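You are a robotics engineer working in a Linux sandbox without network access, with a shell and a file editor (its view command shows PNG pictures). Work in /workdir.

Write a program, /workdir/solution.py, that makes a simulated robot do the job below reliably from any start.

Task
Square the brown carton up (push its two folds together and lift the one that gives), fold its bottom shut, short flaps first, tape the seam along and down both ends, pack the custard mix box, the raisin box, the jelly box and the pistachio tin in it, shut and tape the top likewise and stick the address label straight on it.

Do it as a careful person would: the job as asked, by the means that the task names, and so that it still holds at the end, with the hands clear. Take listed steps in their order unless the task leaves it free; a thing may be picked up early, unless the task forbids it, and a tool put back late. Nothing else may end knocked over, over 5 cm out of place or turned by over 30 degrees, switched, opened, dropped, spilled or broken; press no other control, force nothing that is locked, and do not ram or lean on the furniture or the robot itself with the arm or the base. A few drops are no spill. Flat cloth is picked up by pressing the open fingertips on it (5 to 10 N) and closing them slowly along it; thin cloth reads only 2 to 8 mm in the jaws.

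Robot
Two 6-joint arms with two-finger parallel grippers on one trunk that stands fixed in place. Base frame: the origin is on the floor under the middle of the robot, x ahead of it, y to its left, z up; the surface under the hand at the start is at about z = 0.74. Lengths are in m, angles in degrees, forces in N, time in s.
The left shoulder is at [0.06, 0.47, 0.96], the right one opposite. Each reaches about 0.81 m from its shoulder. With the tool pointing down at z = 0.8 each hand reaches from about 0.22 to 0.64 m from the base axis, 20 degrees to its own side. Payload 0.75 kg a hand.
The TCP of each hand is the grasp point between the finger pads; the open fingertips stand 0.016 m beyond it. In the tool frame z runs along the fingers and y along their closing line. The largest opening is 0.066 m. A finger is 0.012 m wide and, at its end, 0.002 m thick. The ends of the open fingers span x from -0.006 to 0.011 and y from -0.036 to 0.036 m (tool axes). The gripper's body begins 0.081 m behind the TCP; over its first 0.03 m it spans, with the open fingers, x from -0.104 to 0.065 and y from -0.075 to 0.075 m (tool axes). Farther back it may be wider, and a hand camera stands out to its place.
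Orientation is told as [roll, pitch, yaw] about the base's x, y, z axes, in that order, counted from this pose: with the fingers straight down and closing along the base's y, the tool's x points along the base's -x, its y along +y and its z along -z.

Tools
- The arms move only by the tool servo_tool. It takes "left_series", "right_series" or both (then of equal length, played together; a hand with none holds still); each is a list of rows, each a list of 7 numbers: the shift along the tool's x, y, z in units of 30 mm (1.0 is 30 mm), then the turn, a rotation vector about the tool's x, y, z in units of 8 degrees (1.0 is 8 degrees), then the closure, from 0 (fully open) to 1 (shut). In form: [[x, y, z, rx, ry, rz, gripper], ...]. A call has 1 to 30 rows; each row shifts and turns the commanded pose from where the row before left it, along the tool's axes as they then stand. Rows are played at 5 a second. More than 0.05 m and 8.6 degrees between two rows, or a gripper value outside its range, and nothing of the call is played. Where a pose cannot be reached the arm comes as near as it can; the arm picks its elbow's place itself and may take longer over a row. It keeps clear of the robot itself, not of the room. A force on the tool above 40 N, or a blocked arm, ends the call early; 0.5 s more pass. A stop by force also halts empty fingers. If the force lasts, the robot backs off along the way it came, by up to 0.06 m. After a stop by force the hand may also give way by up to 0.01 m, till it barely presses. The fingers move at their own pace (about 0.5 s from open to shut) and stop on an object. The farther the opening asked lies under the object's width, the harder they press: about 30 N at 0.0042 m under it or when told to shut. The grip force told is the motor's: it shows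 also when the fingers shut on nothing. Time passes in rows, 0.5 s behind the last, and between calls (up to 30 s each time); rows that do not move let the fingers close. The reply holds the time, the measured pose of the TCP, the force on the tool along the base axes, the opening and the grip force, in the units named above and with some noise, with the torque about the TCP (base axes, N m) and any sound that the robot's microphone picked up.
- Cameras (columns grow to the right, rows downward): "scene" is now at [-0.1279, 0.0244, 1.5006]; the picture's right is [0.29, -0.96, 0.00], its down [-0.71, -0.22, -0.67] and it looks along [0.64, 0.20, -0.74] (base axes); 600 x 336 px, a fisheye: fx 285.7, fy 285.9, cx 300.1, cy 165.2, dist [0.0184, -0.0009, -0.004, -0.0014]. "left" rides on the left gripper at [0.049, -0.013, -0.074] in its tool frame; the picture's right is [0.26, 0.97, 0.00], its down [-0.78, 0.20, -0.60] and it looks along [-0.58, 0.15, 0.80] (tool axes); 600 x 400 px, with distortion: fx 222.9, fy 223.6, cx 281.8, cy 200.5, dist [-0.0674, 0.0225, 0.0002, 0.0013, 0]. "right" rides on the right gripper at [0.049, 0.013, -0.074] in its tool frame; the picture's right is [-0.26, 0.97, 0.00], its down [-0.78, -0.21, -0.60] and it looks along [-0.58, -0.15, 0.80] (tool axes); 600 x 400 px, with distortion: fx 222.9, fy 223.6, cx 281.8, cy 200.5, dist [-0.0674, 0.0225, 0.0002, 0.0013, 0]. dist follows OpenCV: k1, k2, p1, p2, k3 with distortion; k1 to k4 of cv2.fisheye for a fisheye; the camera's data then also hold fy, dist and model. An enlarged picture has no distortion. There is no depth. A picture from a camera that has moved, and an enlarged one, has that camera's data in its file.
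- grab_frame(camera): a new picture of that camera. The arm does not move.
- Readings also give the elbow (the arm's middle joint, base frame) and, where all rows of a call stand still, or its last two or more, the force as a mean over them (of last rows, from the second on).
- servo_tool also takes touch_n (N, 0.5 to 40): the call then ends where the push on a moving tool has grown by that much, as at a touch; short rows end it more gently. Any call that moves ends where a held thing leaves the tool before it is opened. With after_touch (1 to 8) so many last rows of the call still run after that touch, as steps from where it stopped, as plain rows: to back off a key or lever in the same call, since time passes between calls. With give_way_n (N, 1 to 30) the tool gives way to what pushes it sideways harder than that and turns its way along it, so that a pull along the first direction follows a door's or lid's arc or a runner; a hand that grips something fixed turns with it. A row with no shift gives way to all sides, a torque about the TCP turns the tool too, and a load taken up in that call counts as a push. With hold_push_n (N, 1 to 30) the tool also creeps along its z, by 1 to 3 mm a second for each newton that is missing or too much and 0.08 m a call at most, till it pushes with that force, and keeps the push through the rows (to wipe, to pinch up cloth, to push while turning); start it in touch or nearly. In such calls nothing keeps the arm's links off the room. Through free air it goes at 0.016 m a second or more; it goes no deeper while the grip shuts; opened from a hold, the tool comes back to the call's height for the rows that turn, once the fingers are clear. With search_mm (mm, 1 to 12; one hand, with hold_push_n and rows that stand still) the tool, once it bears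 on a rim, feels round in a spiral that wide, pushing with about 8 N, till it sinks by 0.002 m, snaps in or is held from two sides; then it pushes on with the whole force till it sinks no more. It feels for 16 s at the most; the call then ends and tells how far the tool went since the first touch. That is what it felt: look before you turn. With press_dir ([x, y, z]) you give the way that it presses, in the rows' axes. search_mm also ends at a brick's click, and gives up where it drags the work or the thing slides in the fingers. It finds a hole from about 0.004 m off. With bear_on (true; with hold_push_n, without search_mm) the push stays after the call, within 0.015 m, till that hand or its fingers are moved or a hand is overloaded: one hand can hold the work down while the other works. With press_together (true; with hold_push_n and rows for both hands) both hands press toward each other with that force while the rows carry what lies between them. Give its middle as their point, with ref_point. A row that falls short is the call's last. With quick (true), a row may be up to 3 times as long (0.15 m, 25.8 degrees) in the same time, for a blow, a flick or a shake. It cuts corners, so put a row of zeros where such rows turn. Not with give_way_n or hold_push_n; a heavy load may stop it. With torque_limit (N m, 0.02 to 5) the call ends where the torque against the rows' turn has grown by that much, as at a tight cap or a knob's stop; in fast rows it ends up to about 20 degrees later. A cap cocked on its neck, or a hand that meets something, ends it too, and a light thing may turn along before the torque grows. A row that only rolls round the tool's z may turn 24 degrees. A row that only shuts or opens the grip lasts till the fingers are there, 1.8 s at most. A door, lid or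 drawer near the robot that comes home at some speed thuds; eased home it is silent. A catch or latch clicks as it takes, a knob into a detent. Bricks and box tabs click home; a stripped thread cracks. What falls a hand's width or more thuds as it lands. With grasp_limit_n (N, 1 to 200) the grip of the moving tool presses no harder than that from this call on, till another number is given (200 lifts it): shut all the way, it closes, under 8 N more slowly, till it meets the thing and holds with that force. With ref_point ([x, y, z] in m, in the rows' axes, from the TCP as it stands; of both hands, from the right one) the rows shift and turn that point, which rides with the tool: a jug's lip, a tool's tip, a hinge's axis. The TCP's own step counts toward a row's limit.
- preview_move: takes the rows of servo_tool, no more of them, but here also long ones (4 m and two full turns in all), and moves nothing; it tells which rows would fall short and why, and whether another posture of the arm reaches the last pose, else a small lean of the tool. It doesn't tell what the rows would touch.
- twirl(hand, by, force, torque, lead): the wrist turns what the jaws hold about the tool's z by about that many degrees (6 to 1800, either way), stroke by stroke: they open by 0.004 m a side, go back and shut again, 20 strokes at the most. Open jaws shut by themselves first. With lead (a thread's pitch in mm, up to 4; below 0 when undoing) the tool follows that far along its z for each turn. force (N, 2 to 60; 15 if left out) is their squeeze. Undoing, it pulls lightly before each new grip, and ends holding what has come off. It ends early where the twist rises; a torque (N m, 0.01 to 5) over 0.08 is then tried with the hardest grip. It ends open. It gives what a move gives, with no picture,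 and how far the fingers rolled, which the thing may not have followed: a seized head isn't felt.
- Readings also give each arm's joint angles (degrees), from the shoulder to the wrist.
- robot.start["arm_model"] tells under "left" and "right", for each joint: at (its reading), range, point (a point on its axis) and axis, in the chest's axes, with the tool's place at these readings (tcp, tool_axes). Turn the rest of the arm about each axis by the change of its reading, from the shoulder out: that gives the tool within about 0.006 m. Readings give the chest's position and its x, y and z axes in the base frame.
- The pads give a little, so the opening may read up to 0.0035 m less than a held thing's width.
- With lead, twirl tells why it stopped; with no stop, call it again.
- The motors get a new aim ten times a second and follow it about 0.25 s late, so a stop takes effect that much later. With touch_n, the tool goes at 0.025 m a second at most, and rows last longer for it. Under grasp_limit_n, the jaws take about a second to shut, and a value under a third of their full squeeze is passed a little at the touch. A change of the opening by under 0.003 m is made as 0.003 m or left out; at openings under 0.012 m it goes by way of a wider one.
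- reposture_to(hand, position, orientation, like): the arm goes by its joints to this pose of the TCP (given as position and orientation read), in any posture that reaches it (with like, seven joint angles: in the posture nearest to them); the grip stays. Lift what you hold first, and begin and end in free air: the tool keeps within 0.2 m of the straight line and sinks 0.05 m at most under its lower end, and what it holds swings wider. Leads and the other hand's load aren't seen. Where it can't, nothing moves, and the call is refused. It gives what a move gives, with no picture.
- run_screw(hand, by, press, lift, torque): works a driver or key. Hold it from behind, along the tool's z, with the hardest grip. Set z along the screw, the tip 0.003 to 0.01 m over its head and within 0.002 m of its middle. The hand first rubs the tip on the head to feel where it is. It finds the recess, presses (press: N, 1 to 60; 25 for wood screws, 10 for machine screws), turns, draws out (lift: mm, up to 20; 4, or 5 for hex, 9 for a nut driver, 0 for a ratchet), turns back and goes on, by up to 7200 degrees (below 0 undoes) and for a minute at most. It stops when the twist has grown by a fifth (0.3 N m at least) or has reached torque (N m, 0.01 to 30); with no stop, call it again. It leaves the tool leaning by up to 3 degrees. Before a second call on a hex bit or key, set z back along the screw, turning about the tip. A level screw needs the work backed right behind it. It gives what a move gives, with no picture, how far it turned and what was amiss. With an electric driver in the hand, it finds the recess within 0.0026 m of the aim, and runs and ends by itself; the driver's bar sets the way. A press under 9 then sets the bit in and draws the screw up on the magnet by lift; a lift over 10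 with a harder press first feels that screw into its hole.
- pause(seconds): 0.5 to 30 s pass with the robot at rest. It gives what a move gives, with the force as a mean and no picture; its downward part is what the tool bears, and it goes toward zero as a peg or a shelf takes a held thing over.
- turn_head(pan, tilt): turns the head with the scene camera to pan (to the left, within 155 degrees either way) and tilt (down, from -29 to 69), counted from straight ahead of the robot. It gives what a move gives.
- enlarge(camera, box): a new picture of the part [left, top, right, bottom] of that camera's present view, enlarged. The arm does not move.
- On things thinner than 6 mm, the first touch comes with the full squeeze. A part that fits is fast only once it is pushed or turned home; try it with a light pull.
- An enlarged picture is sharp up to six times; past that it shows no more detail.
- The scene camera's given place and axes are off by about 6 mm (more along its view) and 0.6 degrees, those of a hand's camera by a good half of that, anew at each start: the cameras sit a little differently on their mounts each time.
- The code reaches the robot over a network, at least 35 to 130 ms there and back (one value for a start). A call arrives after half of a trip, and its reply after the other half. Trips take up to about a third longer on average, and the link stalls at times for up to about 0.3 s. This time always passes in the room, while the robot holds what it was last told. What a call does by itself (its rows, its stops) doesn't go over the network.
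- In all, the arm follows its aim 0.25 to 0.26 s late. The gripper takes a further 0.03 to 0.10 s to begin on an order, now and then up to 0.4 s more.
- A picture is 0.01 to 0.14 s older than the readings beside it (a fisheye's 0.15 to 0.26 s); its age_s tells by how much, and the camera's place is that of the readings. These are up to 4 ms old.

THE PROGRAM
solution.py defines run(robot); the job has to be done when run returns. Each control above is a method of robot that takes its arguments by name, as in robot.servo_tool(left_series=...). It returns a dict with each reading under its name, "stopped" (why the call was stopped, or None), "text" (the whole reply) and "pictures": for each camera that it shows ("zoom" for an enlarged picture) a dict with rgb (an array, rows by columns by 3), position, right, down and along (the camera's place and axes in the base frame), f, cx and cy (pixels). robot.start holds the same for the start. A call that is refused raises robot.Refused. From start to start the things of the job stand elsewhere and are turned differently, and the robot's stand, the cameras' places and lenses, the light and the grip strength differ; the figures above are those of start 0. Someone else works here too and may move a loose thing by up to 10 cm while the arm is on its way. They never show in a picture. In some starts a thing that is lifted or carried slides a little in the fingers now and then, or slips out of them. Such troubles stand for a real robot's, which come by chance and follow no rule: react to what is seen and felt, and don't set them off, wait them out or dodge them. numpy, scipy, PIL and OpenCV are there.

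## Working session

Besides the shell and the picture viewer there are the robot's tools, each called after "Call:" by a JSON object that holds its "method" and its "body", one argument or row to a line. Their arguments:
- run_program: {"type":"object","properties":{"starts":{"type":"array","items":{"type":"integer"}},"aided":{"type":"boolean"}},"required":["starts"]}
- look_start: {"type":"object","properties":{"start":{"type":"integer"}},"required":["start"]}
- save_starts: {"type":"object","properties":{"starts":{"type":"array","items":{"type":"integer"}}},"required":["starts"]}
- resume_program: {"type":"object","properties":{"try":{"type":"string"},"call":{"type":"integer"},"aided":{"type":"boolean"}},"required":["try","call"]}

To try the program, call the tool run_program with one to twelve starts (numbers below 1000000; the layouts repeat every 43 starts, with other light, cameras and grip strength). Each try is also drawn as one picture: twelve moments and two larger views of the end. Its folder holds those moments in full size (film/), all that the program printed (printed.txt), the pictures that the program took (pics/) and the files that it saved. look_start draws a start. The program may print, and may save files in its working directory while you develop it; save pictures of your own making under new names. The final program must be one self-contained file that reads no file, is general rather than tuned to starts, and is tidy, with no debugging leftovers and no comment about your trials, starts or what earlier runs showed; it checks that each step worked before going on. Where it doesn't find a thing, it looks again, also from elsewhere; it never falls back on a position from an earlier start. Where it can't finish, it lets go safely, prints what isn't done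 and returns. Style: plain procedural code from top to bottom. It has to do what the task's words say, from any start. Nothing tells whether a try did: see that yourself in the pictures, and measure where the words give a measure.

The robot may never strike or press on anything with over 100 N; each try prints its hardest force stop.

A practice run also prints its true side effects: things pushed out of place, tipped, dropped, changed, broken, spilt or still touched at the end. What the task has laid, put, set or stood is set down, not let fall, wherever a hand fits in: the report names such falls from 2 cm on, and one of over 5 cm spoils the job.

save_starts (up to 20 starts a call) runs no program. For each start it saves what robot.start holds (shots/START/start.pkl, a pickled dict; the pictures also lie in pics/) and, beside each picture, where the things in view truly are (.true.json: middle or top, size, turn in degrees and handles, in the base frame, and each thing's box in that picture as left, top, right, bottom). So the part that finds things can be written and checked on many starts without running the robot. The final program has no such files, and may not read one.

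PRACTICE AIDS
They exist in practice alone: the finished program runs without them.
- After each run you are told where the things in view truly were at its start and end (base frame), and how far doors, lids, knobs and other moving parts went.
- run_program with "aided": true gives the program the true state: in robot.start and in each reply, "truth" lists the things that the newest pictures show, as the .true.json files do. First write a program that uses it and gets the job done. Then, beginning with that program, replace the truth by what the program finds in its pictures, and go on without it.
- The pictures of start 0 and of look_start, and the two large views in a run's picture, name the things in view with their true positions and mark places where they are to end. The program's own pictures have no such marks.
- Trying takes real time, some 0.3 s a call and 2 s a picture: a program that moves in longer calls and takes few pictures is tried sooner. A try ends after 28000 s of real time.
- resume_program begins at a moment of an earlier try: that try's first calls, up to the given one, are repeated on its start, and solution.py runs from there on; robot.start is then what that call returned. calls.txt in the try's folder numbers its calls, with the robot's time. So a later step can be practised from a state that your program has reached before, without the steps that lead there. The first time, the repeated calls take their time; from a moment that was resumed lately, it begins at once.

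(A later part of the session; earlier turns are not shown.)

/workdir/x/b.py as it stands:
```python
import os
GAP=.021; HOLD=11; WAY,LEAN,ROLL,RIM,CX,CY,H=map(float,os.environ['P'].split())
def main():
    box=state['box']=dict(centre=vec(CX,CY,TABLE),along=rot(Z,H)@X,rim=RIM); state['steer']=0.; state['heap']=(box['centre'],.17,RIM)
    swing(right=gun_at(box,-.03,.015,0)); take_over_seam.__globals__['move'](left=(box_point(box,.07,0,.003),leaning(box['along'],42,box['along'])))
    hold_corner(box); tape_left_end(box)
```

```bash
cd /workdir && cat s/20_vision.py s/25_survey.py
```

```text
# ---------------------------------------------------------------- seeing
# A shape is a list of (colour, corners) pairs, each a convex solid.

HUES = {'brown': (67, 13, 0.24), 'yellow': (82, 9, 0.6), 'red': (36, 12, 0.45), 'orange': (67, 12, 0.62),
        'green': (150, 32, 0.16), 'purple': (-31, 35, 0.14)}
TURNS = np.arange(-42, 43, 6)


def in_view(picture, points):
    height, width = picture['rgb'].shape[:2]
    pixels = project(picture, points)
    offset = points - picture['position']
    ahead = offset @ picture['along'] > 0.25 * np.linalg.norm(offset, axis=-1)
    return pixels, ahead & (pixels > 0).all(-1) & (pixels < (width - 1, height - 1)).all(-1)


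def sample(image, pixels):
    flat = pixels.reshape(-1, 2)
    return ndimage.map_coordinates(image, [flat[:, 1], flat[:, 0]], order=1, cval=np.nan).reshape(pixels.shape[:-1])


def table_colour(picture):
    grid = np.stack(np.meshgrid(np.arange(0.22, 0.62, 0.01), np.arange(-0.55, 0.45, 0.01), [TABLE]), -1).reshape(-1, 3)
    pixels, seen = in_view(picture, grid)
    if seen.sum() < 40:
        return vec(215, 182, 146)
    colours = picture['rgb'][pixels[seen, 1].astype(int), pixels[seen, 0].astype(int)].astype(float)
    return np.median(colours[colours.min(1) >= 0.8 * np.percentile(colours.min(1), 95)], 0)


def develop(picture, white=None):
    """Adds hue, saturation and brightness, all counted from the colour of the table."""
    picture = dict(picture, white=table_colour(picture) if white is None else white)
    light = cv2.GaussianBlur(picture['rgb'].astype(np.float32), (0, 0), 0.7) / picture['white'].astype(np.float32)
    red, green, blue = np.moveaxis(np.log(light + 0.04), -1, 0)
    a, b = (red - green) / 2 ** 0.5, (red + green - 2 * blue) / 6 ** 0.5
    picture.update(hue=np.degrees(np.arctan2(b, a)), saturation=np.hypot(a, b), value=light.max(-1), pale=light.min(-1))
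    return picture


def likeness(picture, colour):
    """How much each pixel looks like that colour, 0 to 1."""
    if colour == 'white':
        return np.clip(picture['pale'] / 0.3 - 1, 0, 1) * np.clip(2 - picture['saturation'] / 0.11, 0, 1)
    if colour not in picture:
        hue, spread, strength = HUES[colour]
        picture[colour] = (np.clip(2 - np.abs(wrap(picture['hue'] - hue)) / spread * 1.2, 0, 1)
                           * np.clip(picture['saturation'] / strength * 1.3 - 0.55, 0, 1)
                           * np.clip(picture['value'] / 0.06 - 1, 0, 1))
        if colour == 'brown':
            picture[colour] *= np.clip((0.75 - picture['saturation']) / 0.1, 0, 1)
    return picture[colour]


def block(middle, along, size):
    """Corners of an upright block with its top's middle at that point."""
    return np.array([middle + along * size[0] * a + np.cross(along, Z) * size[1] * b - Z * size[2] * c
                     for a in (-0.5, 0.5) for b in (-0.5, 0.5) for c in (0, 1)])


def drum(middle, axis, radius, length):
    """Corners of a cylinder that reaches from that point against its axis."""
    spoke = unit(np.cross(axis, vec(0.6, 0.7, 0.4))) * radius
    ring = np.array([middle + spoke * cos(a) + np.cross(axis, spoke) * sin(a) for a in range(0, 360, 15)])
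    return np.vstack([ring, ring - axis * length])


def contour(picture, shape, spacing):
    """Points along the shape's outline, as (solid, corner, next corner, share), with their outward normals."""
    hulls, found, normals = [], [], []
    for _, corners in shape:
        offset = corners - picture['position']
        flat = np.stack([offset @ picture['right'], offset @ picture['down']], -1)
        flat = (flat / np.maximum(offset @ picture['along'], 0.01)[:, None] * picture['f']).astype(np.float32)
        hulls.append((flat, cv2.convexHull(flat, returnPoints=False)[:, 0]))
    for number, (flat, order) in enumerate(hulls):
        corners = shape[number][1]
        for i, j in zip(order, np.roll(order, -1)):
            count = min(40, max(1, int(np.linalg.norm(flat[j] - flat[i]) / spacing)))
            shares = (np.arange(count) + 0.5) / count
            points = corners[i] + shares[:, None] * (corners[j] - corners[i])
            pixels, seen = in_view(picture, points)
            way = project(picture, points + (corners[j] - corners[i]) * 0.01) - pixels
            normal = way[:, ::-1] * (1, -1) / (np.linalg.norm(way, axis=1, keepdims=True) + 1e-9)
            depths = (corners[[i, j]] - picture['position']) @ picture['along']
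            for share, out, inside in zip(shares, normal, seen):
                k = share * depths[1] / (depths[0] + share * (depths[1] - depths[0]))
                spot = tuple(map(float, flat[i] + k * (flat[j] - flat[i]) + out * 2))
                if inside and not any(cv2.pointPolygonTest(other[hull], spot, False) > 0
                                      for n, (other, hull) in enumerate(hulls) if n != number):
                    found.append((number, i, j, share))
                    normals.append(out)
    return found, np.array(normals).reshape(-1, 2)


def contour_points(shape, found):
    first = np.cumsum([0] + [len(corners) for _, corners in shape])
    corners = np.vstack([corners for _, corners in shape])
    number, i, j = np.array(found)[:, :3].astype(int).T
    share = np.array(found)[:, 3:]
    return corners[first[number] + i] * (1 - share) + corners[first[number] + j] * share


def match_edges(picture, shape, reach):
    """For each point of the outline, the nearby pixel where the shape's colour ends."""
    depth = np.linalg.norm(shape[0][1].mean(0) - picture['position'])
    found, normals = contour(picture, shape, max(2.5, 0.004 * picture['f'] / depth))
    if not found:
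        return [], normals, normals, 0
    points = contour_points(shape, found)
    pixels = project(picture, points)
    scale = picture['f'] / np.linalg.norm(points - picture['position'], axis=1)
    reach = np.maximum(2.0, reach * scale)
    steps = np.arange(-np.ceil(reach.max()) - 4, np.ceil(reach.max()) + 4.1, 0.5)
    lines = pixels[:, None] + normals[:, None] * steps[:, None]
    profiles = np.zeros(lines.shape[:2])
    for number, (colour, _) in enumerate(shape):
        mine = np.array([entry[0] == number for entry in found])
        profiles[mine] = sample(likeness(picture, colour), lines[mine])
    fall = -ndimage.gaussian_filter1d(profiles, 2.4, order=1, mode='nearest') * 6
    score = np.nan_to_num(fall) * (np.abs(steps) <= reach[:, None]) * (1 - 0.3 * np.abs(steps) / reach[:, None])
    best = np.clip(score.argmax(1), 1, len(steps) - 8)
    rows = np.arange(len(found))
    before, peak, after = (np.nan_to_num(fall[rows, best + k]) for k in (-1, 0, 1))
    offset = steps[best] + 0.25 * np.clip((after - before) / np.maximum(2 * peak - before - after, 1e-6), -1, 1)
    lit = sample(picture['value'], lines[rows, best + 7]) > 0.3
    hidden = ~(sample(picture['value'], pixels + normals * 3) > 0.3)
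    if shape[0][0] == 'white':
        lit, hidden = True, ~(sample(picture['value'], pixels - normals * 3) > 0.3)
    good = (peak > 0.35) & lit
    return ([entry for entry, keep in zip(found, good) if keep], (normals / np.hypot(0.8, 0.0011 * scale)[:, None])[good],
            (pixels + normals * offset[:, None])[good], int((good | ~hidden).sum()))


def fit(scene, guess, spread, reaches=(0.02, 0.012, 0.006, 0.004)):
    """Moves the numbers of a scene, a function that gives (picture, shape) pairs, till the outlines fit.

    Gives the numbers, and the share and the count of the outline's visible points that lie on an edge.
    """
    guess, spread = np.array(guess, float), np.array(spread, float)
    numbers, close, visible = guess, 0, 1
    for reach in reaches:
        matches = [match_edges(picture, shape, reach) for picture, shape in scene(numbers)]

        def misses(values):
            return np.concatenate([np.zeros(0)] + [
                ((project(picture, contour_points(shape, found)) - targets) * normals).sum(1)
                for (picture, shape), (found, normals, targets, _) in zip(scene(values), matches) if found])

        now = misses(numbers)
        slopes = np.column_stack([(misses(numbers + step * 0.01) - now) / 0.01 for step in np.diag(spread)])
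        for _ in range(5):
            weights = 0.3 / (1 + (now / (reach * 200)) ** 2)
            step = np.linalg.solve(slopes.T @ (slopes * weights[:, None]) + np.eye(len(guess)),
                                   slopes.T @ (now * weights) + (numbers - guess) / spread)
            numbers = numbers - step * spread
            now = misses(numbers)
        close, visible = int((np.abs(now) < 1.5).sum()), max(1, sum(match[3] for match in matches))
    return numbers, close / visible, close


def search(picture, shape_at, middle, reach, headings):
    """The places within reach where the shape's colours fill its outline best, one for each heading, best first."""
    eye, found = picture['position'], []
    corners = np.vstack([corners for _, corners in shape_at(vec(*middle[:2], headings[0]))])
    level, size = corners[:, 2].mean(), np.linalg.norm(corners[:, :2] - middle[:2], axis=1).max() * 1.7
    cell = max(size / 45, reach / 120)
    half, span = int(size / cell), int(reach / cell)
    marks = np.arange(-half - span, half + span + 1) * cell
    grid = np.stack(np.meshgrid(middle[0] + marks, middle[1] + marks, [level], indexing='ij'), -1)[:, :, 0]
    pixels, seen = in_view(picture, grid)
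    within = (np.linalg.norm(grid[..., :2] - middle[:2], axis=-1) < reach) & (np.abs(grid[..., 0] - 0.42) < 0.23)
    plans = {}
    for angle in headings:
        masks, scores = {}, 0
        for colour, corners in shape_at(vec(*middle[:2], angle)):
            cast = eye[:2] + (corners - eye)[:, :2] * (level - eye[2]) / (corners[:, 2:] - eye[2])
            cells = np.round((cast - middle[:2])[:, ::-1] / cell + half).astype(np.int32)
            cv2.fillConvexPoly(masks.setdefault(colour, np.zeros((2 * half + 1,) * 2, np.float32)), cv2.convexHull(cells), 1)
        for colour, mask in masks.items():
            if colour not in plans:
                plans[colour] = (np.nan_to_num(sample(likeness(picture, colour), pixels)) * seen).astype(np.float32)
            ring = cv2.dilate(mask, np.ones((9, 9))) - np.max(list(masks.values()), 0)
            ring = np.maximum(ring, 0)
            scores = scores + cv2.filter2D(plans[colour], -1, mask / mask.sum() - 0.7 * ring / ring.sum()) / len(masks)
        best = np.unravel_index(np.where(within, scores, -1).argmax(), scores.shape)
        found.append((scores[best], vec(*grid[best][:2], angle)))
    return sorted(found, key=lambda entry: -entry[0])


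def spot(picture, shape_at, middle, reach, headings):
    """Where the shape roughly is in this picture, or None."""
    for _ in range(2):
        score, middle = search(picture, shape_at, middle, reach, headings)[0]
        reach = min(reach, 0.05)
    return middle if score > 0.15 else None


def close_up(picture, shape):
    corners = np.vstack([corners for _, corners in shape])
    middle = (corners.min(0) + corners.max(0)) / 2
    return enlarge(picture, middle, np.linalg.norm(corners - middle, axis=1).max() + 0.03)


def measure(pictures, shape_at, guess, spread, reaches=(0.014, 0.008, 0.005, 0.003)):
    return fit(lambda numbers: [(picture, shape_at(numbers)) for picture in pictures], guess, spread, reaches)


def match(camera, shape_at, guess, spread, reach, headings):
    """The numbers of a shape, which begin with its place, from one new picture, and how well they fit."""
    picture = grab(camera)
    place = spot(picture, lambda place: shape_at(np.append(place, guess[3:])), guess, reach, headings)
    if place is None:
        return guess, 0
    guess = np.append(place, guess[3:])
    if camera == 'scene':
        picture = close_up(picture, shape_at(guess))
    numbers, share, count = measure([picture], shape_at, guess, spread)
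    seen(picture, shape_at, numbers, share, count)
    return numbers, share * (count > 10)


def sight(camera, shape_at, guess, spread, reach, headings, least=0.4):
    """As `match`, but only the numbers, and None if the shape isn't seen well."""
    numbers, share = match(camera, shape_at, guess, spread, reach, headings)
    return numbers if share > least else None


def find(what, shape_at, guess, spread=(0.01, 0.01, 5), reach=0.13, headings=None, least=0.4):
    """Looks with the head; if that fails, again with the arms aside, and then with a hand's camera."""
    headings = guess[2] + TURNS if headings is None else headings
    numbers = sight('scene', shape_at, guess, spread, reach, headings, least)
    if numbers is None:
        park(*[hand for hand in HANDS if not arms[hand]['holds']])
        numbers = sight('scene', shape_at, guess, spread, reach + 0.08, headings, least)
    for hand in HANDS[::1 if guess[1] > 0 else -1]:
        if numbers is None and not arms[hand]['holds']:
            point = vec(guess[0], guess[1], TABLE + 0.05)
            view = looking_at(hand, point, unit(shoulder(hand) - point + Z * 0.9), 0.4, point - shoulder(hand))
            if allowed(solve(hand, view)):
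                swing(**{hand: view}, wait=3)
                numbers = sight(hand, shape_at, guess, spread, reach, headings, least + 0.2)
                park(hand)
    if numbers is None:
        raise RuntimeError(f'the {what} is not to be seen')
    return numbers


def looking_at(hand, point, back, distance, side):
    """The pose whose camera looks at a point from the direction `back`, with the camera's side towards `side`."""
    camera, view = vec(0.049, -0.013 * SIDE[hand], -0.074 - TIP), vec(-0.58, 0.15 * SIDE[hand], 0.8)
    axes = tool_axes(-back, side) @ tool_axes(view, X).T
    return point + unit(back) * distance - axes @ camera, axes
# ---------------------------------------------------------------- the things and the first survey
# A place on the table is (x, y, heading).

GOODS = {'custard mix box': ('yellow', (0.095, 0.052, 0.042)), 'pistachio tin': ('green', (0.055, 0.055, 0.043)),
         'jelly box': ('red', (0.078, 0.05, 0.028)), 'raisin box': ('purple', (0.072, 0.046, 0.03))}
BOARD = TABLE + 0.01
PARKED = {'left': (vec(0.33, 0.5, 1.0), DOWN), 'right': (vec(0.3, -0.64, 1.0), DOWN)}


def park(*hands):
    swing(**{hand: PARKED[hand] for hand in hands})


def frame_at(place, height=TABLE):
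    """Middle and lengthwise direction of a thing at that place."""
    return vec(place[0], place[1], height), vec(cos(place[2]), sin(place[2]), 0)


def goods_size(name):
    """Length, width and height of a thing as it lies."""
    return vec(*GOODS[name][1])[[0, 2, 1] if name in state['on_side'] else [0, 1, 2]]


def goods_shape(name, place, foot):
    colour, size = GOODS[name][0], goods_size(name)
    top, along = frame_at(place, foot + size[2])
    lit = size - vec(0.0008, 0.0008, 0.002)
    return [(colour, drum(top, Z, lit[0] / 2 - 0.001, lit[2] - 0.001) if 'tin' in name else block(top, along, lit))]


def flat_shape(place):
    """The place is the middle between the two folds of the flat carton, and its heading points to the left one.

    A fourth number tells by what angle the tube has risen.
    """
    middle, along = frame_at(place)
    angle = place[3] if len(place) > 3 else 2
    back, up = 0.15 * cos(angle), 0.15 * sin(angle)
    panels = [(0.13, (-0.03, 0.004), (0.179, 0.004)), (0.127, (0.18 - back, 0.005 + up), (0.179, 0.005)),
              (0.13, (-0.032 - back, 0.006 + up), (0.18 - back, 0.007 + up)), (0.127, (-0.03, 0.002), (-0.032 - back, 0.002 + up))]
    return [('brown', np.array([middle + along * u + np.cross(along, Z) * v + Z * z for u, z in ends for v in (-half, half)]))
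            for half, *ends in panels[:3 + (angle > 8)]]


def gun_shape(middle, axes):
    x, y, z = axes.T
    handle = np.array([middle + x * a + y * b + z * c
                       for a in (-0.1525, -0.0255) for b in (-0.0273, -0.0066) for c in (-0.014, 0.016)])
    return [('orange', drum(middle + x * 0.0364 + y * 0.0096 + z * 0.027, z, 0.0525, 0.0485)), ('red', handle)]


def lying_gun(place):
    return gun_shape(vec(place[0], place[1], TABLE + 0.029), rot(Z, place[2]))


def survey_poses(hand, targets, count):
    """Poses that look at the targets from postures as unlike each other as may be."""
    options = []
    for target in targets:
        for bearing in range(0, 360, 45):
            for rise in (45, 72):
                for roll in range(20, 360, 60):
                    pose = looking_at(hand, target, rot(Z, bearing) @ (X * cos(rise) + Z * sin(rise)), 0.28, rot(Z, roll) @ X)
                    q = solve(hand, pose)
                    if (allowed(q) and 28 < q[4] < 112 and 40 < q[2] < 135 and np.abs(q[[3, 5]]).max() < 130
                            and 0.22 < pose[0][0] < 0.52 and clears(hand, q)):
                        options.append((q * (2, 2, 2, 1, 1, 0.6), pose))
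    chosen = [min(options, key=lambda option: option[0][3] ** 2 + option[0][5] ** 2)]
    while len(chosen) < count:
        chosen.append(max(options, key=lambda option: min(np.linalg.norm(option[0] - q) for q, _ in chosen)))
    return [pose for _, pose in sorted(chosen, key=lambda option: option[0][5])]


def shape_of(name, place):
    if name in GOODS:
        return goods_shape(name, place, BOARD)
    return flat_shape(place) if name == 'carton' else lying_gun(place)


def find_thing(name, near=None):
    """Place of a thing as it lies at the start, sought near its last place or over its part of the table."""
    region, reach, headings = {'carton': ((0.4, -0.15, 90), 0.3, range(0, 180, 6)),
                               'tape gun': ((0.45, -0.52, 0), 0.3, range(0, 360, 10))
                               }.get(name, ((0.38, 0.2, 0), 0.33, range(0, 180, 10)))
    guess, reach = (vec(*region), reach) if near is None else (near, 0.13)
    return find(name, lambda place: shape_of(name, place), guess, reach=reach, headings=headings)


def calibrate(pictures, places):
    """Finds how the joints and the cameras stand off their readings, and with that the places of the things."""
    def unpack(numbers):
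        return (dict(zip(HANDS, numbers[:12].reshape(2, 6))), dict(zip(HANDS + ('scene',), numbers[12:30].reshape(3, 6))),
                dict(zip(places, numbers[30:].reshape(-1, 3))))

    def scene(numbers):
        offsets, mounts, spots = unpack(numbers)
        shape = [solid for name, place in spots.items() for solid in shape_of(name, place)]
        return [(placed(p, mounts[p['camera']], offsets.get(p['camera'])), shape) for p in pictures]

    guess = np.concatenate([np.zeros(30)] + list(places.values()))
    spread = ([0.4, 0.4, 0.4, 1, 1.5, 3.5] * 2 + ([0.002] * 3 + [0.3] * 3) * 2 + [0.005] * 3 + [0.5] * 3
              + [0.01, 0.01, 5] * len(places))
    numbers, share, _ = fit(scene, guess, spread, (0.025, 0.02, 0.012, 0.008, 0.005, 0.004))
    return unpack(numbers), share


def survey():
    """Finds the things, and looks at them with both hands to learn where the hands truly are."""
    park(*HANDS)
    turn_head(-4, 52)
    places = {name: find_thing(name) for name in (*GOODS, 'carton', 'tape gun')}
    for _ in range(3):
        goods = vec(*np.mean([places[name][:2] for name in GOODS], 0), BOARD + 0.02)
        carton, gun = frame_at(places['carton'])[0], frame_at(places['tape gun'], TABLE + 0.03)[0]
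        pictures = []
        for hand, targets in (('left', [goods, (goods + carton) / 2]), ('right', [carton, gun, (goods + carton) / 2])):
            for pose in survey_poses(hand, targets, 7):
                swing(**{hand: pose}, wait=3)
                pictures.append(grab(hand))
            park(hand)
        whole = grab('scene')
        pictures += [enlarge(whole, goods, 0.19), enlarge(whole, carton, 0.24), enlarge(whole, gun, 0.19)]
        moved = [name for name in places if not lies_at(pictures[-3:], shape_of(name, places[name]))]
        places.update({name: find_thing(name, places[name]) for name in moved})
        if moved:
            continue
        (offsets, mounts, spots), share = calibrate(pictures, places)
        print('CAL', share, offsets, mounts)
        if share > 0.55:
            state.update(mounts=mounts, places=spots, goods={name: np.append(spots[name], BOARD) for name in GOODS})
            for hand in HANDS:
                arms[hand].update(offset=offsets[hand], joints=arms[hand]['joints'] + offsets[hand])
                arms[hand]['aim'] = chain(hand, arms[hand]['joints'])[0]
            return
    raise RuntimeError('the pictures of the hands and the head do not agree')


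def lies_at(pictures, shape, least=0.35):
    """Whether the pictures show the shape where it is thought to be."""
    shift, share, count = measure(pictures, lambda shift: [(colour, corners + vec(*shift, 0)) for colour, corners in shape],
                                  (0, 0), (0.005, 0.005), (0.006, 0.004))
    print('  lies', np.round(shift * 1000, 1), round(share, 2), count)
    return share > least and count > 10 and np.linalg.norm(shift) < 0.004
```

```bash
cd /workdir && cat s/40_tape.py s/50_pack.py
```

```text
# ---------------------------------------------------------------- taping
# The gun's axes: x from the handle to the roller, z along the roll's axle.

ROLLER, GUN_GRIP = vec(0.1415, -0.0505, 0), vec(-0.04, -0.017, -0.019)
GUN_HAND = leaning(-X, 4, X)
GUN_WAY = vec(0.38, -0.47, TABLE + 0.3)
GUN_OUTLINE = np.array([(x, y, z) for x, y in ((0.15, -0.06), (0.08, 0.04), (0.03, 0.062), (-0.153, -0.03))
                        for z in (-0.029, 0.029)])


def held_gun(numbers):
    """The gun's middle and axes in the tool's axes, from how it has turned and slid in the fingers."""
    axes = GUN_HAND.T @ Rotation.from_rotvec(np.radians(numbers[:3])).as_matrix()
    return -axes @ (GUN_GRIP + numbers[3:]), axes


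def gun_grip(place):
    middle, axes = vec(place[0], place[1], TABLE + 0.029), rot(Z, place[2])
    tips = middle + axes @ GUN_GRIP
    for skew in (0, 3, -3, 6, -6, 9, -9, 12, -12):
        hand = rot(Z, skew) @ axes @ GUN_HAND
        postures = [solve('right', (tips + Z * up, hand)) for up in (0, 0.1, 0.2)]
        if all(allowed(q) and abs(q[5] - postures[0][5]) < 90 and abs(q[5]) < 167 for q in postures):
            return tips, hand
    raise RuntimeError('the tape gun lies out of reach')


def on_gun_way(tips, axes):
    """The pose half way between the gun's place and the carton, with the wrist rolled as at the gun's place."""
    return GUN_WAY, rot(Z, -heading(tips - shoulder('right'))) @ axes


def take_gun():
    """Lifts the gun in a light grip, so that its nose sinks till the handle lies against the hand."""
    place = state['places']['tape gun'] if state['gun_home'] is None else find_thing('tape gun')
    arms['right']['grip'] = 0.0
    for _ in range(6):
        tips, axes = gun_grip(place)
        swing(right=(tips + Z * 0.11, axes), wait=3)
        near = sight('right', lying_gun, place, (0.01, 0.01, 5), 0.06, place[2] + np.arange(-30, 31, 6))
        if near is None:
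            park('right')
            place = find_thing('tape gun', place)
            continue
        place, before = near, tips
        tips, axes = gun_grip(place)
        if np.linalg.norm(tips - before) > 0.02 or abs(solve('right', (tips, axes))[5] - arms['right']['joints'][5]) > 30:
            continue
        move(right=(tips + Z * 0.05, axes), speed=0.015)
        settle('right')
        if lies_at([grab('right')], lying_gun(place)) and approach('right', (tips, axes)):
            jaws(right=1, grasp_limit_n=14)
            brief(f'gun {read_gap("right")} {state["reply"]["right_finger_force"]}')
            if 0.016 < read_gap('right') < 0.028:
                state['gun_home'] = place if state['gun_home'] is None else state['gun_home']
                hold_gun(vec(0, 47, 0, 0, 0, 0))
                move(right=(tips + Z * 0.02, axes), speed=0.005)
                move(right=(tips + Z * 0.155, axes), speed=0.015)
                jaws(right=1, grasp_limit_n=200)
                brief(f'gun {read_gap("right")} {state["reply"]["right_finger_force"]}')
                move(right=[(tips + Z * 0.2, axes), on_gun_way(tips, axes)], speed=0.02)
                return
            jaws(right=0)
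        move(right=shifted('right', Z * 0.08), speed=0.015)
    raise RuntimeError('the tape gun cannot be picked up')


def hold_gun(numbers):
    middle, axes = held_gun(numbers)
    state['gun'] = numbers
    arms['right'].update(holds='tape gun', point=middle + axes @ ROLLER, load=middle + GUN_OUTLINE @ axes.T)


def measure_gun():
    """Sees how the gun sits in the fingers."""
    tips, hand = read_pose('right')

    def shape_at(numbers):
        middle, axes = held_gun(numbers)
        return gun_shape(tips + hand @ middle, hand @ axes)

    pictures = [close_up(grab('scene'), shape_at(state['gun'])), grab('right')]
    spread = (2, 8, 2, 0.006, 0.001, 0.004)
    numbers, share, count = max((measure(pictures, shape_at, state['gun'] + vec(0, more, 0, 0, 0, 0), spread)
                                 for more in (-10, 0, 10)), key=lambda found: found[2])
    for p in pictures: seen(p, shape_at, numbers, share, count)
    if share < 0.35 or not 35 < numbers[1] < 60:
        raise RuntimeError('the tape gun does not sit right in the hand')
    hold_gun(numbers)


def gun_at(box, u, z, lean):
    """The hand's pose with the roller over the seam and the handle leaning along it."""
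    down = -Z * cos(lean) - box['along'] * sin(lean)
    axle = np.cross(Z, box['along'])
    axes = np.column_stack([down, np.cross(axle, down), axle]) @ held_gun(state['gun'])[1].T
    return box_point(box, u, 0, z) - axes @ arms['right']['point'], axes


def roller_place(box):
    """Where the roller is: along the seam, across it and over the rim."""
    tips, axes = read_pose('right')
    offset = tips + axes @ arms['right']['point'] - box_point(box, 0, 0, 0)
    return vec(offset @ box['along'], offset @ np.cross(box['along'], Z), offset[2])


def roll(box, u, z, lean, push=np.zeros(3), speed=0.006):
    """Leads the roller there, steering it back to the seam, and gives the sounds that were heard."""
    state['heard'] = ''
    tips, axes = gun_at(box, u, z, lean)
    move(right=(tips + np.cross(box['along'], Z) * state['steer'], axes), speed=speed, free=False, push={'right': push})
    state['steer'] = np.clip(state['steer'] - 0.5 * roller_place(box)[1], -0.01, 0.01)
    gun_note(f'{u} {z} {state["heard"]} {ints(roller_place(box)*1000)} g{read_gap("right")*1000:.1f}')
    return state['heard']


def lay_along(box, *stages):
    """Rolls over the top, by (place, lean). Where no tape comes off the roll, it goes back and presses harder."""
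    for (start, first_lean), (end, lean) in zip(stages, stages[1:]):
        for force in (12, 16, 20):
            if 'rip' in roll(box, end, 0.015, lean, box['along'] * (end < 0) - Z * force):
                break
            roll(box, end, 0.022, lean)
            roll(box, start, 0.022, first_lean)
            roll(box, start, 0.015, first_lean, -Z * (force + 4))
        else:
            raise RuntimeError('the tape does not stick to the seam')


def hold_corner(box):
    """The left hand makes way for the gun and presses on the far left corner instead."""
    way = rot(Z, -47) @ box['along']

    def corner(z, out=0.0):
        return box_point(box, 0.06, 0.06, z) + way * out, leaning(way, 62, way)

    back_off('left', 0.018)
    arms['left']['grip'] = 0.8
    move(left=[corner(0.03, 0.03), corner(0.015)], speed=0.015)
    move(left=corner(0.004), speed=0.005, free=False, push={'left': -Z * 12})


def back_off(hand, distance):
    """Takes the load off the fingertips and draws them back."""
    move(**{hand: arms[hand]['aim']}, free=False)
    move(**{hand: shifted(hand, unit(Z * 0.5 - arms[hand]['aim'][1][:, 2]) * distance)}, speed=0.006, free=False)


def press_wall(box, end, z, lean, force, speed=0.004):
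    """Presses the roller on an end wall; less hard where the grip is weak, or the gun would twist out of it."""
    strength = np.clip((state['reply']['right_finger_force'] - 7) / 20, 0.65, 1)
    return roll(box, 0.122 * end, z, lean, -box['along'] * end * force * strength, speed)


def dab(box, end, z, lean, force):
    """Presses the roller anew on an end wall, which sticks the tape better than rolling does."""
    return roll(box, 0.124 * end, z, lean) + press_wall(box, end, z, lean, force)


def lay_on_end(box, end, heights, lean):
    """Rolls over an end wall from height to height, again and harder while too little tape comes off the roll."""
    heard = ''
    for force, enough in ((8, 2), (10, 1), (12, 1)):
        for z in heights:
            if z != heights[0]:
                heard += press_wall(box, end, z, lean, 6, 0.006)
            heard += dab(box, end, z, lean, force)
        if heard.count('rip') >= enough:
            return heard
    raise RuntimeError('the tape does not stick to the end of the carton')


def tape_right_end(box):
    along = box['along']
    swing(right=gun_at(box, -0.21, 0.03, -20), turn=8, wait=3)
    measure_gun()
    gun_note('hang')
    move(right=gun_at(box, -0.14, -0.044, -55), speed=0.02)
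    settle('right')
    state['steer'] = 0.0
    lay_on_end(box, -1, (-0.044, -0.022, 0), -55)
    for u, z, lean, push in ((-0.118, 0.016, -38, along * 4), (-0.1, 0.026, -20, along),
                             (-0.096, 0.024, -10, along), (-0.096, 0.015, -5, along * 2 - Z * 11)):
        roll(box, u, z, lean, push)
    lay_along(box, (-0.096, -5), (-0.062, 0), (-0.03, 0))


def tape_left_end(box):
    lay_along(box, (-0.03, 0), (0.01, 10), (0.045, 15), (0.08, 22))
    for u, z, lean, force in ((0.092, 0.015, 35, 7), (0.106, 0.012, 52, 4), (0.122, 0, 62, 2)):
        roll(box, u, z, lean, -Z * force)
    for top in (-0.008, -0.014, -0.02, -0.026):
        roll(box, 0.126, top, 69)
        if roller_place(box)[2] < -0.005:
            break
    heard = lay_on_end(box, 1, (top, top - 0.017, top - 0.034), 69)
    for lean, force in ((56, 6), (46, 6), (41, 7), (36, 8), (31, 9), (36, 11), (26, 11)):
        if 'snap' not in heard:
            heard = dab(box, 1, top - 0.04, lean, force) if force > 7 else press_wall(box, 1, top - 0.038, lean, force)
    if 'snap' not in heard:
        raise RuntimeError('the tape is not cut')
    roll(box, 0.145, top - 0.034, 42)
    move(right=[gun_at(box, 0.16, 0.04, 25), gun_at(box, 0.1, 0.1, 0), gun_at(box, -0.2, 0.1, -10)], speed=0.02)


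def put_gun_back():
    """Sets the gun's nose on the table and lowers the handle."""
    tips, axes = gun_grip(state['gun_home'])
    forward = unit(axes[:, 0] * vec(1, 1, 0))
    nose = vec(*(tips + forward * 0.19)[:2], TABLE)

    def lowered(angle, up=0.0):
        return nose + rot(np.cross(Z, forward), angle) @ (tips - nose) + Z * up, axes

    swing(right=on_gun_way(tips, axes), turn=8)
    move(right=lowered(50, 0.03))
    move(right=[lowered(angle) for angle in (50, 40, 30, 20, 10, 0)], speed=0.01, free=False)
    release('right')
    state['places']['tape gun'], state['gun_home'] = state['gun_home'], None
    move(right=shifted('right', Z * 0.13))


def covered(picture, points, across):
    """Whether tape, which is deeper in colour than the card beside it, lies on both sides of these points."""
    beside, on = (np.array([sample(picture['saturation'], project(picture, points + across * v)) for v in (-far, far)])
                  for far in (0.055, 0.006))
    print('  tape', np.round(np.nanmedian(beside), 2), np.round(on.min(0), 1))
    return (on > 1.18 * np.nanmedian(beside)).mean() > 0.85


def is_taped(box):
    """Looks along the seam and at the left end with the head, and at the right end with the right hand."""
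    across = np.cross(box['along'], Z)
    seam = np.linspace(box_point(box, -0.1, 0, SHUT), box_point(box, 0.1, 0, SHUT), 14)
    left, right = (np.linspace(box_point(box, u, 0, -0.004), box_point(box, u, 0, -0.028), 5) for u in (0.108, -0.108))
    picture = close_up(grab('scene'), box['shape'])
    arms['right']['grip'] = 0.0
    swing(right=looking_at('right', right[-1] - Z * 0.05, unit(Z * 1.3 - box['along']), 0.3, box['along']), wait=3)
    seen_from_right = grab('right')
    park('right')
    return covered(picture, seam, across) & covered(picture, left, across) & covered(seen_from_right, right, across)
# ---------------------------------------------------------------- packing

HANDOVER = vec(0.29, -0.035, 0, TABLE)
FLOOR = TABLE + 0.008


def roomiest(hand, poses):
    """Of several poses, the one that leaves the joints most room."""
    def room(pose):
        joints = solve(hand, pose)
        if joints is None:
            return -999
        return min((joints - JOINT_LOW).min(), (JOINT_HIGH - joints).min(), 40) - abs(joints[5]) / 100
    return max(poses, key=room)


def goods_grip(name, numbers, side, lean):
    """The hand over a thing at (x, y, heading, foot), with its camera towards that side."""
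    return frame_at(numbers, numbers[3] + goods_size(name)[2] - 0.016)[0], leaning(-side, lean, side)


def take_goods(hand, name, numbers, lean):
    """Looks, picks the thing up and lifts it a little."""
    def shape_at(numbers):
        return goods_shape(name, numbers, numbers[3])

    def grip(numbers):
        along = frame_at(numbers)[1]
        sides = (X, -X, Y, -Y)[:2 if lean else 4] if 'tin' in name else (along, -along)
        return roomiest(hand, [goods_grip(name, numbers, side, lean) for side in sides])

    spread, headings = (0.01, 0.01, 5, 0.005), range(0, 180, 10)
    for _ in range(6):
        place, axes = grip(numbers)
        arms[hand]['grip'] = 0.0
        swing(**{hand: (place + Z * 0.07, axes)}, wait=3)
        near = sight(hand, shape_at, numbers, spread, 0.06, headings)
        if near is None:
            park(hand)
            numbers = find(name, shape_at, numbers, (0.01, 0.01, 5, 0.0001), headings=headings)
            continue
        numbers, before = near, place
        place, axes = grip(numbers)
        if np.linalg.norm(place - before) > 0.02 or np.linalg.norm(rotvec(axes.T @ arms[hand]['aim'][1])) > 25:
            continue
        move(**{hand: (place + Z * 0.028, axes)}, speed=0.015)
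        settle(hand)
        if lies_at([grab(hand)], shape_at(numbers)) and approach(hand, (place, axes)):
            jaws(**{hand: 1}, grasp_limit_n=10)
            brief(f'take {name} {read_gap(hand)}')
            place, axes = read_pose(hand)
            held = (shape_at(numbers)[0][1] - place) @ axes
            if abs(read_gap(hand) - goods_size(name)[1]) < 0.006:
                arms[hand].update(holds=name, load=held)
                move(**{hand: shifted(hand, Z * 0.03)}, speed=0.01)
                return
            release(hand)
        move(**{hand: shifted(hand, Z * 0.07)}, speed=0.015)
    raise RuntimeError(f'the {name} cannot be picked up')


def set_down(hand, pose, height):
    """Lowers what the hand holds from that height till it stands, lets go and rises again."""
    place, axes = pose
    swing(**{hand: (place + Z * height, axes)})
    settle(hand)
    brief(f'over {read_gap(hand)}')
    for _ in range(2):
        if approach(hand, (place + Z * 0.012, axes)):
            move(**{hand: (place - Z * 0.001, axes)}, speed=0.004, free=False)
            break
        brief('touched')
        if read_pose(hand)[0][2] < place[2] + 0.025:
            move(**{hand: shifted(hand, -Z * 0.008)}, speed=0.004, free=False)
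            break
    else:
        raise RuntimeError(f"the {arms[hand]['holds']} has not come down in its place")
    brief('down')
    release(hand)
    move(**{hand: (place + Z * height, axes)}, speed=0.015)


def hand_over(hand, name):
    """Sets the thing down where both hands reach it."""
    lean = 10 * (hand == 'right')
    set_down(hand, roomiest(hand, [goods_grip(name, HANDOVER, side, lean) for side in (X, -X)]), 0.06)
    state['goods'][name] = HANDOVER
    park(hand)


def is_packed(box, name, foot):
    """Looks into the carton with the right hand."""
    arms['right']['grip'] = 0.0
    swing(right=looking_at('right', box_point(box, 0, 0, -0.05), Z, 0.3, -box['along']), wait=3)
    score, place = search(grab('right'), lambda place: goods_shape(name, place, FLOOR + foot), box['centre'], 0.09, range(0, 180, 15))[0]
    print('packed?', name, round(score, 2), place)
    park('right')
    return score > 0.3


def find_dropped(name):
    """Seeks a thing that has slipped out of the fingers; it may have landed on its side."""
    def shape_at(numbers):
        return goods_shape(name, numbers, numbers[3])

    def fits(on_side):
        state['on_side'] = on_side
        return match('scene', shape_at, state['goods'][name], spread, 0.2, headings)[1] + 0.1 * (name not in on_side)

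    spread, headings = (0.01, 0.01, 5, 0.0001), range(0, 180, 10)
    if 'tin' not in name:
        state['on_side'] = max(state['on_side'] - {name}, state['on_side'] | {name}, key=fits)
    state['goods'][name] = find(name, shape_at, state['goods'][name], spread, 0.2, headings)


def pack(name):
    """Puts the thing into that end of the carton which is less full."""
    box = bring_to(BENCH)
    end = min(state['stacks'], key=state['stacks'].get)
    foot = state['stacks'][end]
    if name not in state['dropped'] or not is_packed(box, name, foot):
        if name in state['dropped']:
            find_dropped(name)
            state['dropped'].remove(name)
        if state['goods'][name][1] > 0:
            take_goods('left', name, state['goods'][name], 0)
            hand_over('left', name)
        take_goods('right', name, state['goods'][name], 10)
        inside = vec(*box_point(box, 0.046 * end, 0, 0)[:2], 0, FLOOR + foot)
        set_down('right', goods_grip(name, inside, box['along'] * end, 10), 0.21 - foot)
        if not is_packed(box, name, foot):
            state['dropped'].add(name)
            raise RuntimeError(f'the {name} is not seen in the carton')
    state['stacks'][end] += goods_size(name)[2]
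    print(inbox(name))
```

```bash
cd /workdir && cat s/60_label.py s/70_job.py; cat b.py; ls x; cat x/a.py x/q.py
```

```text
# ---------------------------------------------------------------- the label
# Its place is the middle of its free end, and its heading points to the other end.

FEEDER, LABEL_PINCH = TABLE + 0.075, 0.017


def label_shape(place, height=FEEDER, slopes=(0, 0, 0)):
    """The label as three strips, each with its own slope."""
    end, along = frame_at(place, height)
    ends = np.cumsum([end] + [(along * cos(slope) - Z * sin(slope)) * 0.038 for slope in slopes], 0)
    return [('white', np.array([point + np.cross(Z, along) * v for point in pair for v in (-0.038, 0.038)]))
            for pair in zip(ends, ends[1:])]


def label_grip(hand, point, along, tilt, slip=np.zeros(3)):
    """The fingertips one over the other, pointing along the label; `slip` is their shift and turn in its plane."""
    frame = rot(np.cross(Z, along), tilt) @ rot(Z, heading(along))
    return point + frame @ vec(*slip[:2], 0), frame @ rot(Z, slip[2]) @ tool_axes(X, Y * SIDE[hand])


def label_skew(hand, place):
    """How far the hand turns from the label's length, so that its wrist bends to the side."""
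    bearing = heading(frame_at(place)[0] - shoulder(hand))
    return SIDE[hand] * np.clip(14 - SIDE[hand] * wrap(place[2] - bearing), 0, 30)


def take_label():
    """Pinches the end that juts out of the feeder and peels the label off."""
    def grip(hand, depth, up=0.0, tilt=22):
        end, along = frame_at(place, FEEDER)
        return label_grip(hand, end + along * depth + Z * up, along, tilt, vec(0, 0, label_skew(hand, place)))

    peel = ((0.016, 0.015, 18), (0.02, 0.03, 10), (0.028, 0.05, 8))
    place = find('label', label_shape, vec(0.53, 0.05, 0), reach=0.35)
    for _ in range(4):
        hand = 'left' if all(allowed(solve('left', grip('left', *stage))) for stage in ((0.02,), *peel)) else 'right'
        arms[hand]['grip'] = 0.0
        swing(**{hand: grip(hand, -0.05, 0.06)})
        move(**{hand: grip(hand, -0.012, 0.004)}, speed=0.015)
        settle(hand)
        if lies_at([close_up(grab('scene'), label_shape(place))], label_shape(place)):
            approach(hand, grip(hand, 0.015))
            settle(hand)
            jaws(**{hand: 1}, grasp_limit_n=200)
            move(**{hand: [grip(hand, *stage) for stage in peel]}, speed=0.006, free=False)
            move(**{hand: grip(hand, -0.12, 0.13, 8)}, speed=0.015)
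            if not lies_at([close_up(grab('scene'), label_shape(place))], label_shape(place), 0.88):
                arms[hand]['holds'], state['label'] = 'label', (hand, label_skew(hand, place))
                return
            jaws(**{hand: 0})
        move(**{hand: grip(hand, -0.08, 0.08)}, speed=0.02)
        park(hand)
        place = find('label', label_shape, place)
    raise RuntimeError('the label cannot be taken from its feeder')


def stick_label(box, hand, skew):
    """Lays the label along the near half of the top; the other hand pins it there and presses it on."""
    other, side = HANDS[hand == 'left'], SIDE[hand]
    along = box['along'] * -side
    middle, slip = box_point(box, 0, -0.032, SHUT), vec(0, 0, skew)

    def hold(height, tilt, up=0.0):
        point = middle + along * (0.06 - np.sqrt(0.096 ** 2 - height ** 2)) + Z * (height + up)
        return {hand: label_grip(hand, point, along, tilt, slip)}

    def press(u):
        axes = leaning(along, 22 if other == 'right' else 42, box['along'])
        move(**{other: [shifted(other, Z * 0.012), (middle + along * u + Z * 0.014, axes)]}, speed=0.01, free=False, wait=0)
        move(**{other: (middle + along * u, axes)}, speed=0.005, free=False, push={other: -Z * 8})

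    swing(**hold(0.045, 8, 0.06))
    move(**hold(0.045, 8, 0.008), speed=0.012)
    settle(hand)
    tips = read_pose(hand)[0]
    wanted = vec(*(tips - along * LABEL_PINCH)[:2], heading(along), 24, 29)
    found = sight('scene', lambda numbers: label_shape(numbers, tips[2] + 0.003, (8, *numbers[3:])), wanted,
                  (0.004, 0.004, 6, 6, 6), 0.02, wanted[2] + np.arange(-24, 25, 6))
    if found is None:
        raise RuntimeError('the label is not seen in the hand')
    offset = rot(Z, -found[2]) @ (tips - frame_at(found)[0])
    slip = vec(offset[0] - LABEL_PINCH, offset[1], skew + wanted[2] - found[2])
    print('slip', slip)
    for height, tilt in ((0.045, 8), (0.03, 14), (0.018, 25), (0.009, 36)):
        move(**hold(height, tilt), speed=0.005, turn=3)
    arms[other]['grip'] = 0.35
    swing(**{other: (middle + along * 0.03 + Z * 0.06, leaning(along, 22 if other == 'right' else 42, box['along']))})
    for u in (0.045, 0.022, 0):
        press(u)
    release(hand, 0.8)
    move(**{hand: shifted(hand, Z * 0.012 - along * 0.03)}, speed=0.004, free=False)
    move(**{hand: shifted(hand, Z * 0.04 - along * 0.04)}, speed=0.015)
    park(hand)
    for u in (-0.022, -0.047):
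        press(u)
    back_off(other, 0.015)
    move(**{other: shifted(other, Z * 0.06)})
    park(other)


def check_label(box):
    end = box_point(box, 0.057, -0.032, SHUT)
    wanted = vec(*end[:2], heading(-box['along']))
    found = find('label', lambda place: label_shape(place, end[2]), wanted, reach=0.04)
    if abs(wrap(found[2] - wanted[2], 180)) > 6:
        raise RuntimeError('the label sits askew')
# ---------------------------------------------------------------- the job

BENCH, TIPPING = vec(0.375, -0.21, 122), vec(0.295, -0.17, 94)
AJAR = (80, 80, 72, 72)


def bring_to(goal):
    """Finds the carton and, unless it stands there, takes it to the goal."""
    for _ in range(4):
        box = find_again()
        if not box['lying'] and (np.abs(wrap(box['place'] - goal)) < (0.018, 0.018, 6)).all():
            brief('stands ' + fl(box))
            return box
        expect(goal, box['rim'], box['flaps'])
        if box['open']:
            stand_up(box, goal)
        else:
            slide(box, goal)
        park(*HANDS)
    raise RuntimeError('the carton cannot be brought into place')


def find_tube(near):
    """Place of the carton and the angle by which it has risen."""
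    spread, headings = (0.01, 0.01, 5, 10), near[2] + TURNS
    guess = max((match('scene', flat_shape, vec(*near[:3], angle), spread, 0.15, headings) for angle in range(2, 100, 18)),
                key=lambda found: found[1])[0]
    return find('carton', flat_shape, guess, spread, least=0.55)


def open_carton():
    place = find_tube(state['places']['carton']) if state['tried_folds'] else vec(0, 0, 0, 0)
    if place[3] < 8:
        place = lay_ready()
    state['places']['carton'], state['tried_folds'] = place[:3], True
    middle, along = frame_at(place)
    if len(place) == 3 or place[3] < 78:
        square_up(place)
        park(*HANDS)
        middle = middle - along * fold_travel(place)
    rim = middle + along * 0.075 - np.cross(along, Z) * WALL / 2
    if abs(find_carton((vec(*rim[:2], heading(along)), BOTTOM_UP, (0, 0, 0, 0), True))['shear']) > 14:
        raise RuntimeError('the carton has not stayed square')
    brief('lying ' + fl('bottom'))


def shut_and_tape():
    box = bring_to(BENCH)
    if box['open']:
        fold_short_flaps(box)
        expect(box['place'], box['rim'], (55, 55, 0, 0))
        expect(box['place'], box['rim'], AJAR)
        fold_long_flaps(box)
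    take_over_seam(box)
    park('right')
    box = find_carton((box['place'], box['rim'], (), False))
    expect(box['place'], box['rim'], AJAR)
    take_gun()
    tape_right_end(box)
    hold_corner(box)
    tape_left_end(box)
    put_gun_back()
    back_off('left', 0.05)
    release('left')
    park(*HANDS)
    if not is_taped(find_carton((box['place'], box['rim'], (), False))):
        raise RuntimeError('the tape leaves part of the seam bare')
    brief('sealed ' + fl(state['box']))


def turn_over():
    if not find_again()['lying']:
        box = bring_to(TIPPING)
        rim = box['centre'] + np.cross(box['along'], Z) * 0.105
        expect(vec(*rim[:2], box['place'][2]), UPRIGHT, lying=True)
        tip_over(box)
        park(*HANDS)
        if not find_again()['lying']:
            raise RuntimeError('the carton has not tipped over')
    brief('tipped ' + fl('top'))


def make_ready_for_packing():
    box = bring_to(BENCH)
    spread_flaps(box)
    park(*HANDS)
    if find_carton((box['place'], UPRIGHT, (-5, 0, -20, -27), False))['flaps'][2:].max() > -8:
        raise RuntimeError('the long flaps do not stay open')


def fetch_label():
    bring_to(BENCH)
    take_label()


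def label_carton():
    hand, skew = state['label']
    if arms[hand]['holds']:
        stick_label(find_again(), hand, skew)
    check_label(find_again())
    print(lab())


def let_go(hand):
    """Sets down what the hand holds, but for the label, or notes where it was lost, and draws the hand back."""
    aim_at_reading(hand)
    holds, (x, y, z) = arms[hand]['holds'], arms[hand]['aim'][0]
    if holds == 'label':
        move(**{hand: shifted(hand, Z * 0.05)}, speed=0.01)
    elif holds == 'tape gun' and read_gap(hand) > 0.012:
        move(right=shifted(hand, Z * max(0.01, GUN_WAY[2] + 0.05 - z)), speed=0.015)
        put_gun_back()
    elif holds in GOODS:
        move(**{hand: in_reach(hand, vec(x, y, max(z + 0.01, TABLE + (0.24 if y < -0.08 else 0.1))), arms[hand]['aim'][1])}, speed=0.015)
        if read_gap(hand) > 0.012:
            hand_over(hand, holds)
        else:
            release(hand)
            state['goods'][holds] = vec(x, y, 0, TABLE)
            state['dropped'].add(holds)
    else:
        release(hand, min(arms[hand]['grip'], 0.65))
        back_off(hand, 0.03)
        move(**{hand: shifted(hand, Z * 0.02)})


def attempt(name, step, *details):
    """Does a step, and tells whether it got through without trouble."""
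    try:
        step(*details)
        return True
    except (RuntimeError, state['robot'].Refused) as trouble:
        print(f'TROUBLE [{CALL[0]}] {name}: {trouble}', where())
        return False


def put_down_here(hand):
    """Lowers what the hand still holds till it meets something, and lets go of it."""
    aim_at_reading(hand)
    approach(hand, (vec(*arms[hand]['aim'][0][:2], TABLE + 0.015), arms[hand]['aim'][1]))
    place, holds = read_pose(hand)[0], arms[hand]['holds']
    release(hand)
    if holds in GOODS:
        state['goods'][holds] = vec(*place[:2], 0, TABLE)
        state['dropped'].add(holds)
    move(**{hand: shifted(hand, Z * 0.06)}, speed=0.015)


def recover():
    """Frees both hands and moves them aside; tells whether that worked."""
    for hand in HANDS[::-1]:
        if not any(attempt(f'draw the {hand} hand back', let_go, hand) for _ in range(3)) and arms[hand]['holds']:
            attempt(f'empty the {hand} hand', put_down_here, hand)
    if any(arms[hand]['holds'] not in (None, 'label') for hand in HANDS):
        return False
    if any(attempt('move the arms aside', park, *HANDS) for _ in range(2)):
        for hand in HANDS:
            attempt(f'steady the {hand} arm', reposture, hand, arms[hand]['joints'])
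    return True


def achieve(name, step, *details):
    """Does a step, and begins it anew where it goes wrong."""
    for _ in range(4):
        if attempt(name, step, *details):
            return True
        if not recover():
            break
    return False


STEPS = [('find the things', survey), ('square the carton up', open_carton), ('shut and tape the bottom', shut_and_tape),
         ('turn the carton over', turn_over), ('stand the carton open', make_ready_for_packing),
         *[('pack the ' + name, pack, name) for name in GOODS], ('shut and tape the top', shut_and_tape),
         ('take the label', fetch_label), ('stick the label on', label_carton)]
#!/usr/bin/env python3
"""b.py EXPERIMENT [RUN CALL]: build solution.py; CALL counts as in the log of that run; prints the resume arguments"""
import sys,glob,pickle,os,re
def rundir(n): return glob.glob(f"/workdir/runs/{n}" if "_" in n else f"/workdir/runs/{int(n):03d}_*")[0]
def load(n):
    f=open(rundir(n)+'/dat.pkl','rb'); o=[]
    while True:
        try: o.append(pickle.load(f))
        except EOFError: return o
def offset(n):
    m=re.search(r'^BASE=(\d+)',open(rundir(n)+'/solution.py').read(),re.M); return int(m.group(1)) if m else 0
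def sources(): return ''.join(open(f).read()+'\n\n' for f in sorted(glob.glob('/workdir/s/*.py')))
if __name__=='__main__':
    src=sources()+open('dbg.py').read()
    for f in sys.argv[1].split(','): src+=open('x/'+f+'.py').read()
    if len(sys.argv)>2:
        assert int(sys.argv[3])<=load(sys.argv[2])[-1][0], 'beyond the end'
        d=[x for x in load(sys.argv[2]) if x[0]<=int(sys.argv[3])][-1]; base=offset(sys.argv[2])+int(sys.argv[3])
        src+=f"\nBASE={base}\nSAVED='{pickle.dumps((d[1],d[4],d[3])).hex()}'\n"; pickle.dump(d,open('/tmp/from.pkl','wb'))
        print('resume',os.path.basename(rundir(sys.argv[2])),base)
    elif os.path.exists('/tmp/from.pkl'): os.remove('/tmp/from.pkl')
    src+=open('tail.py').read(); compile(src,'s','exec'); open('solution.py','w').write(src)
a.py
b.py
c.py
d.py
g.py
h.py
k.py
p.py
q.py
track.py
v.py
def main(): stages()
def main():
    state['tried_folds']=True
    stages(1,2)
```

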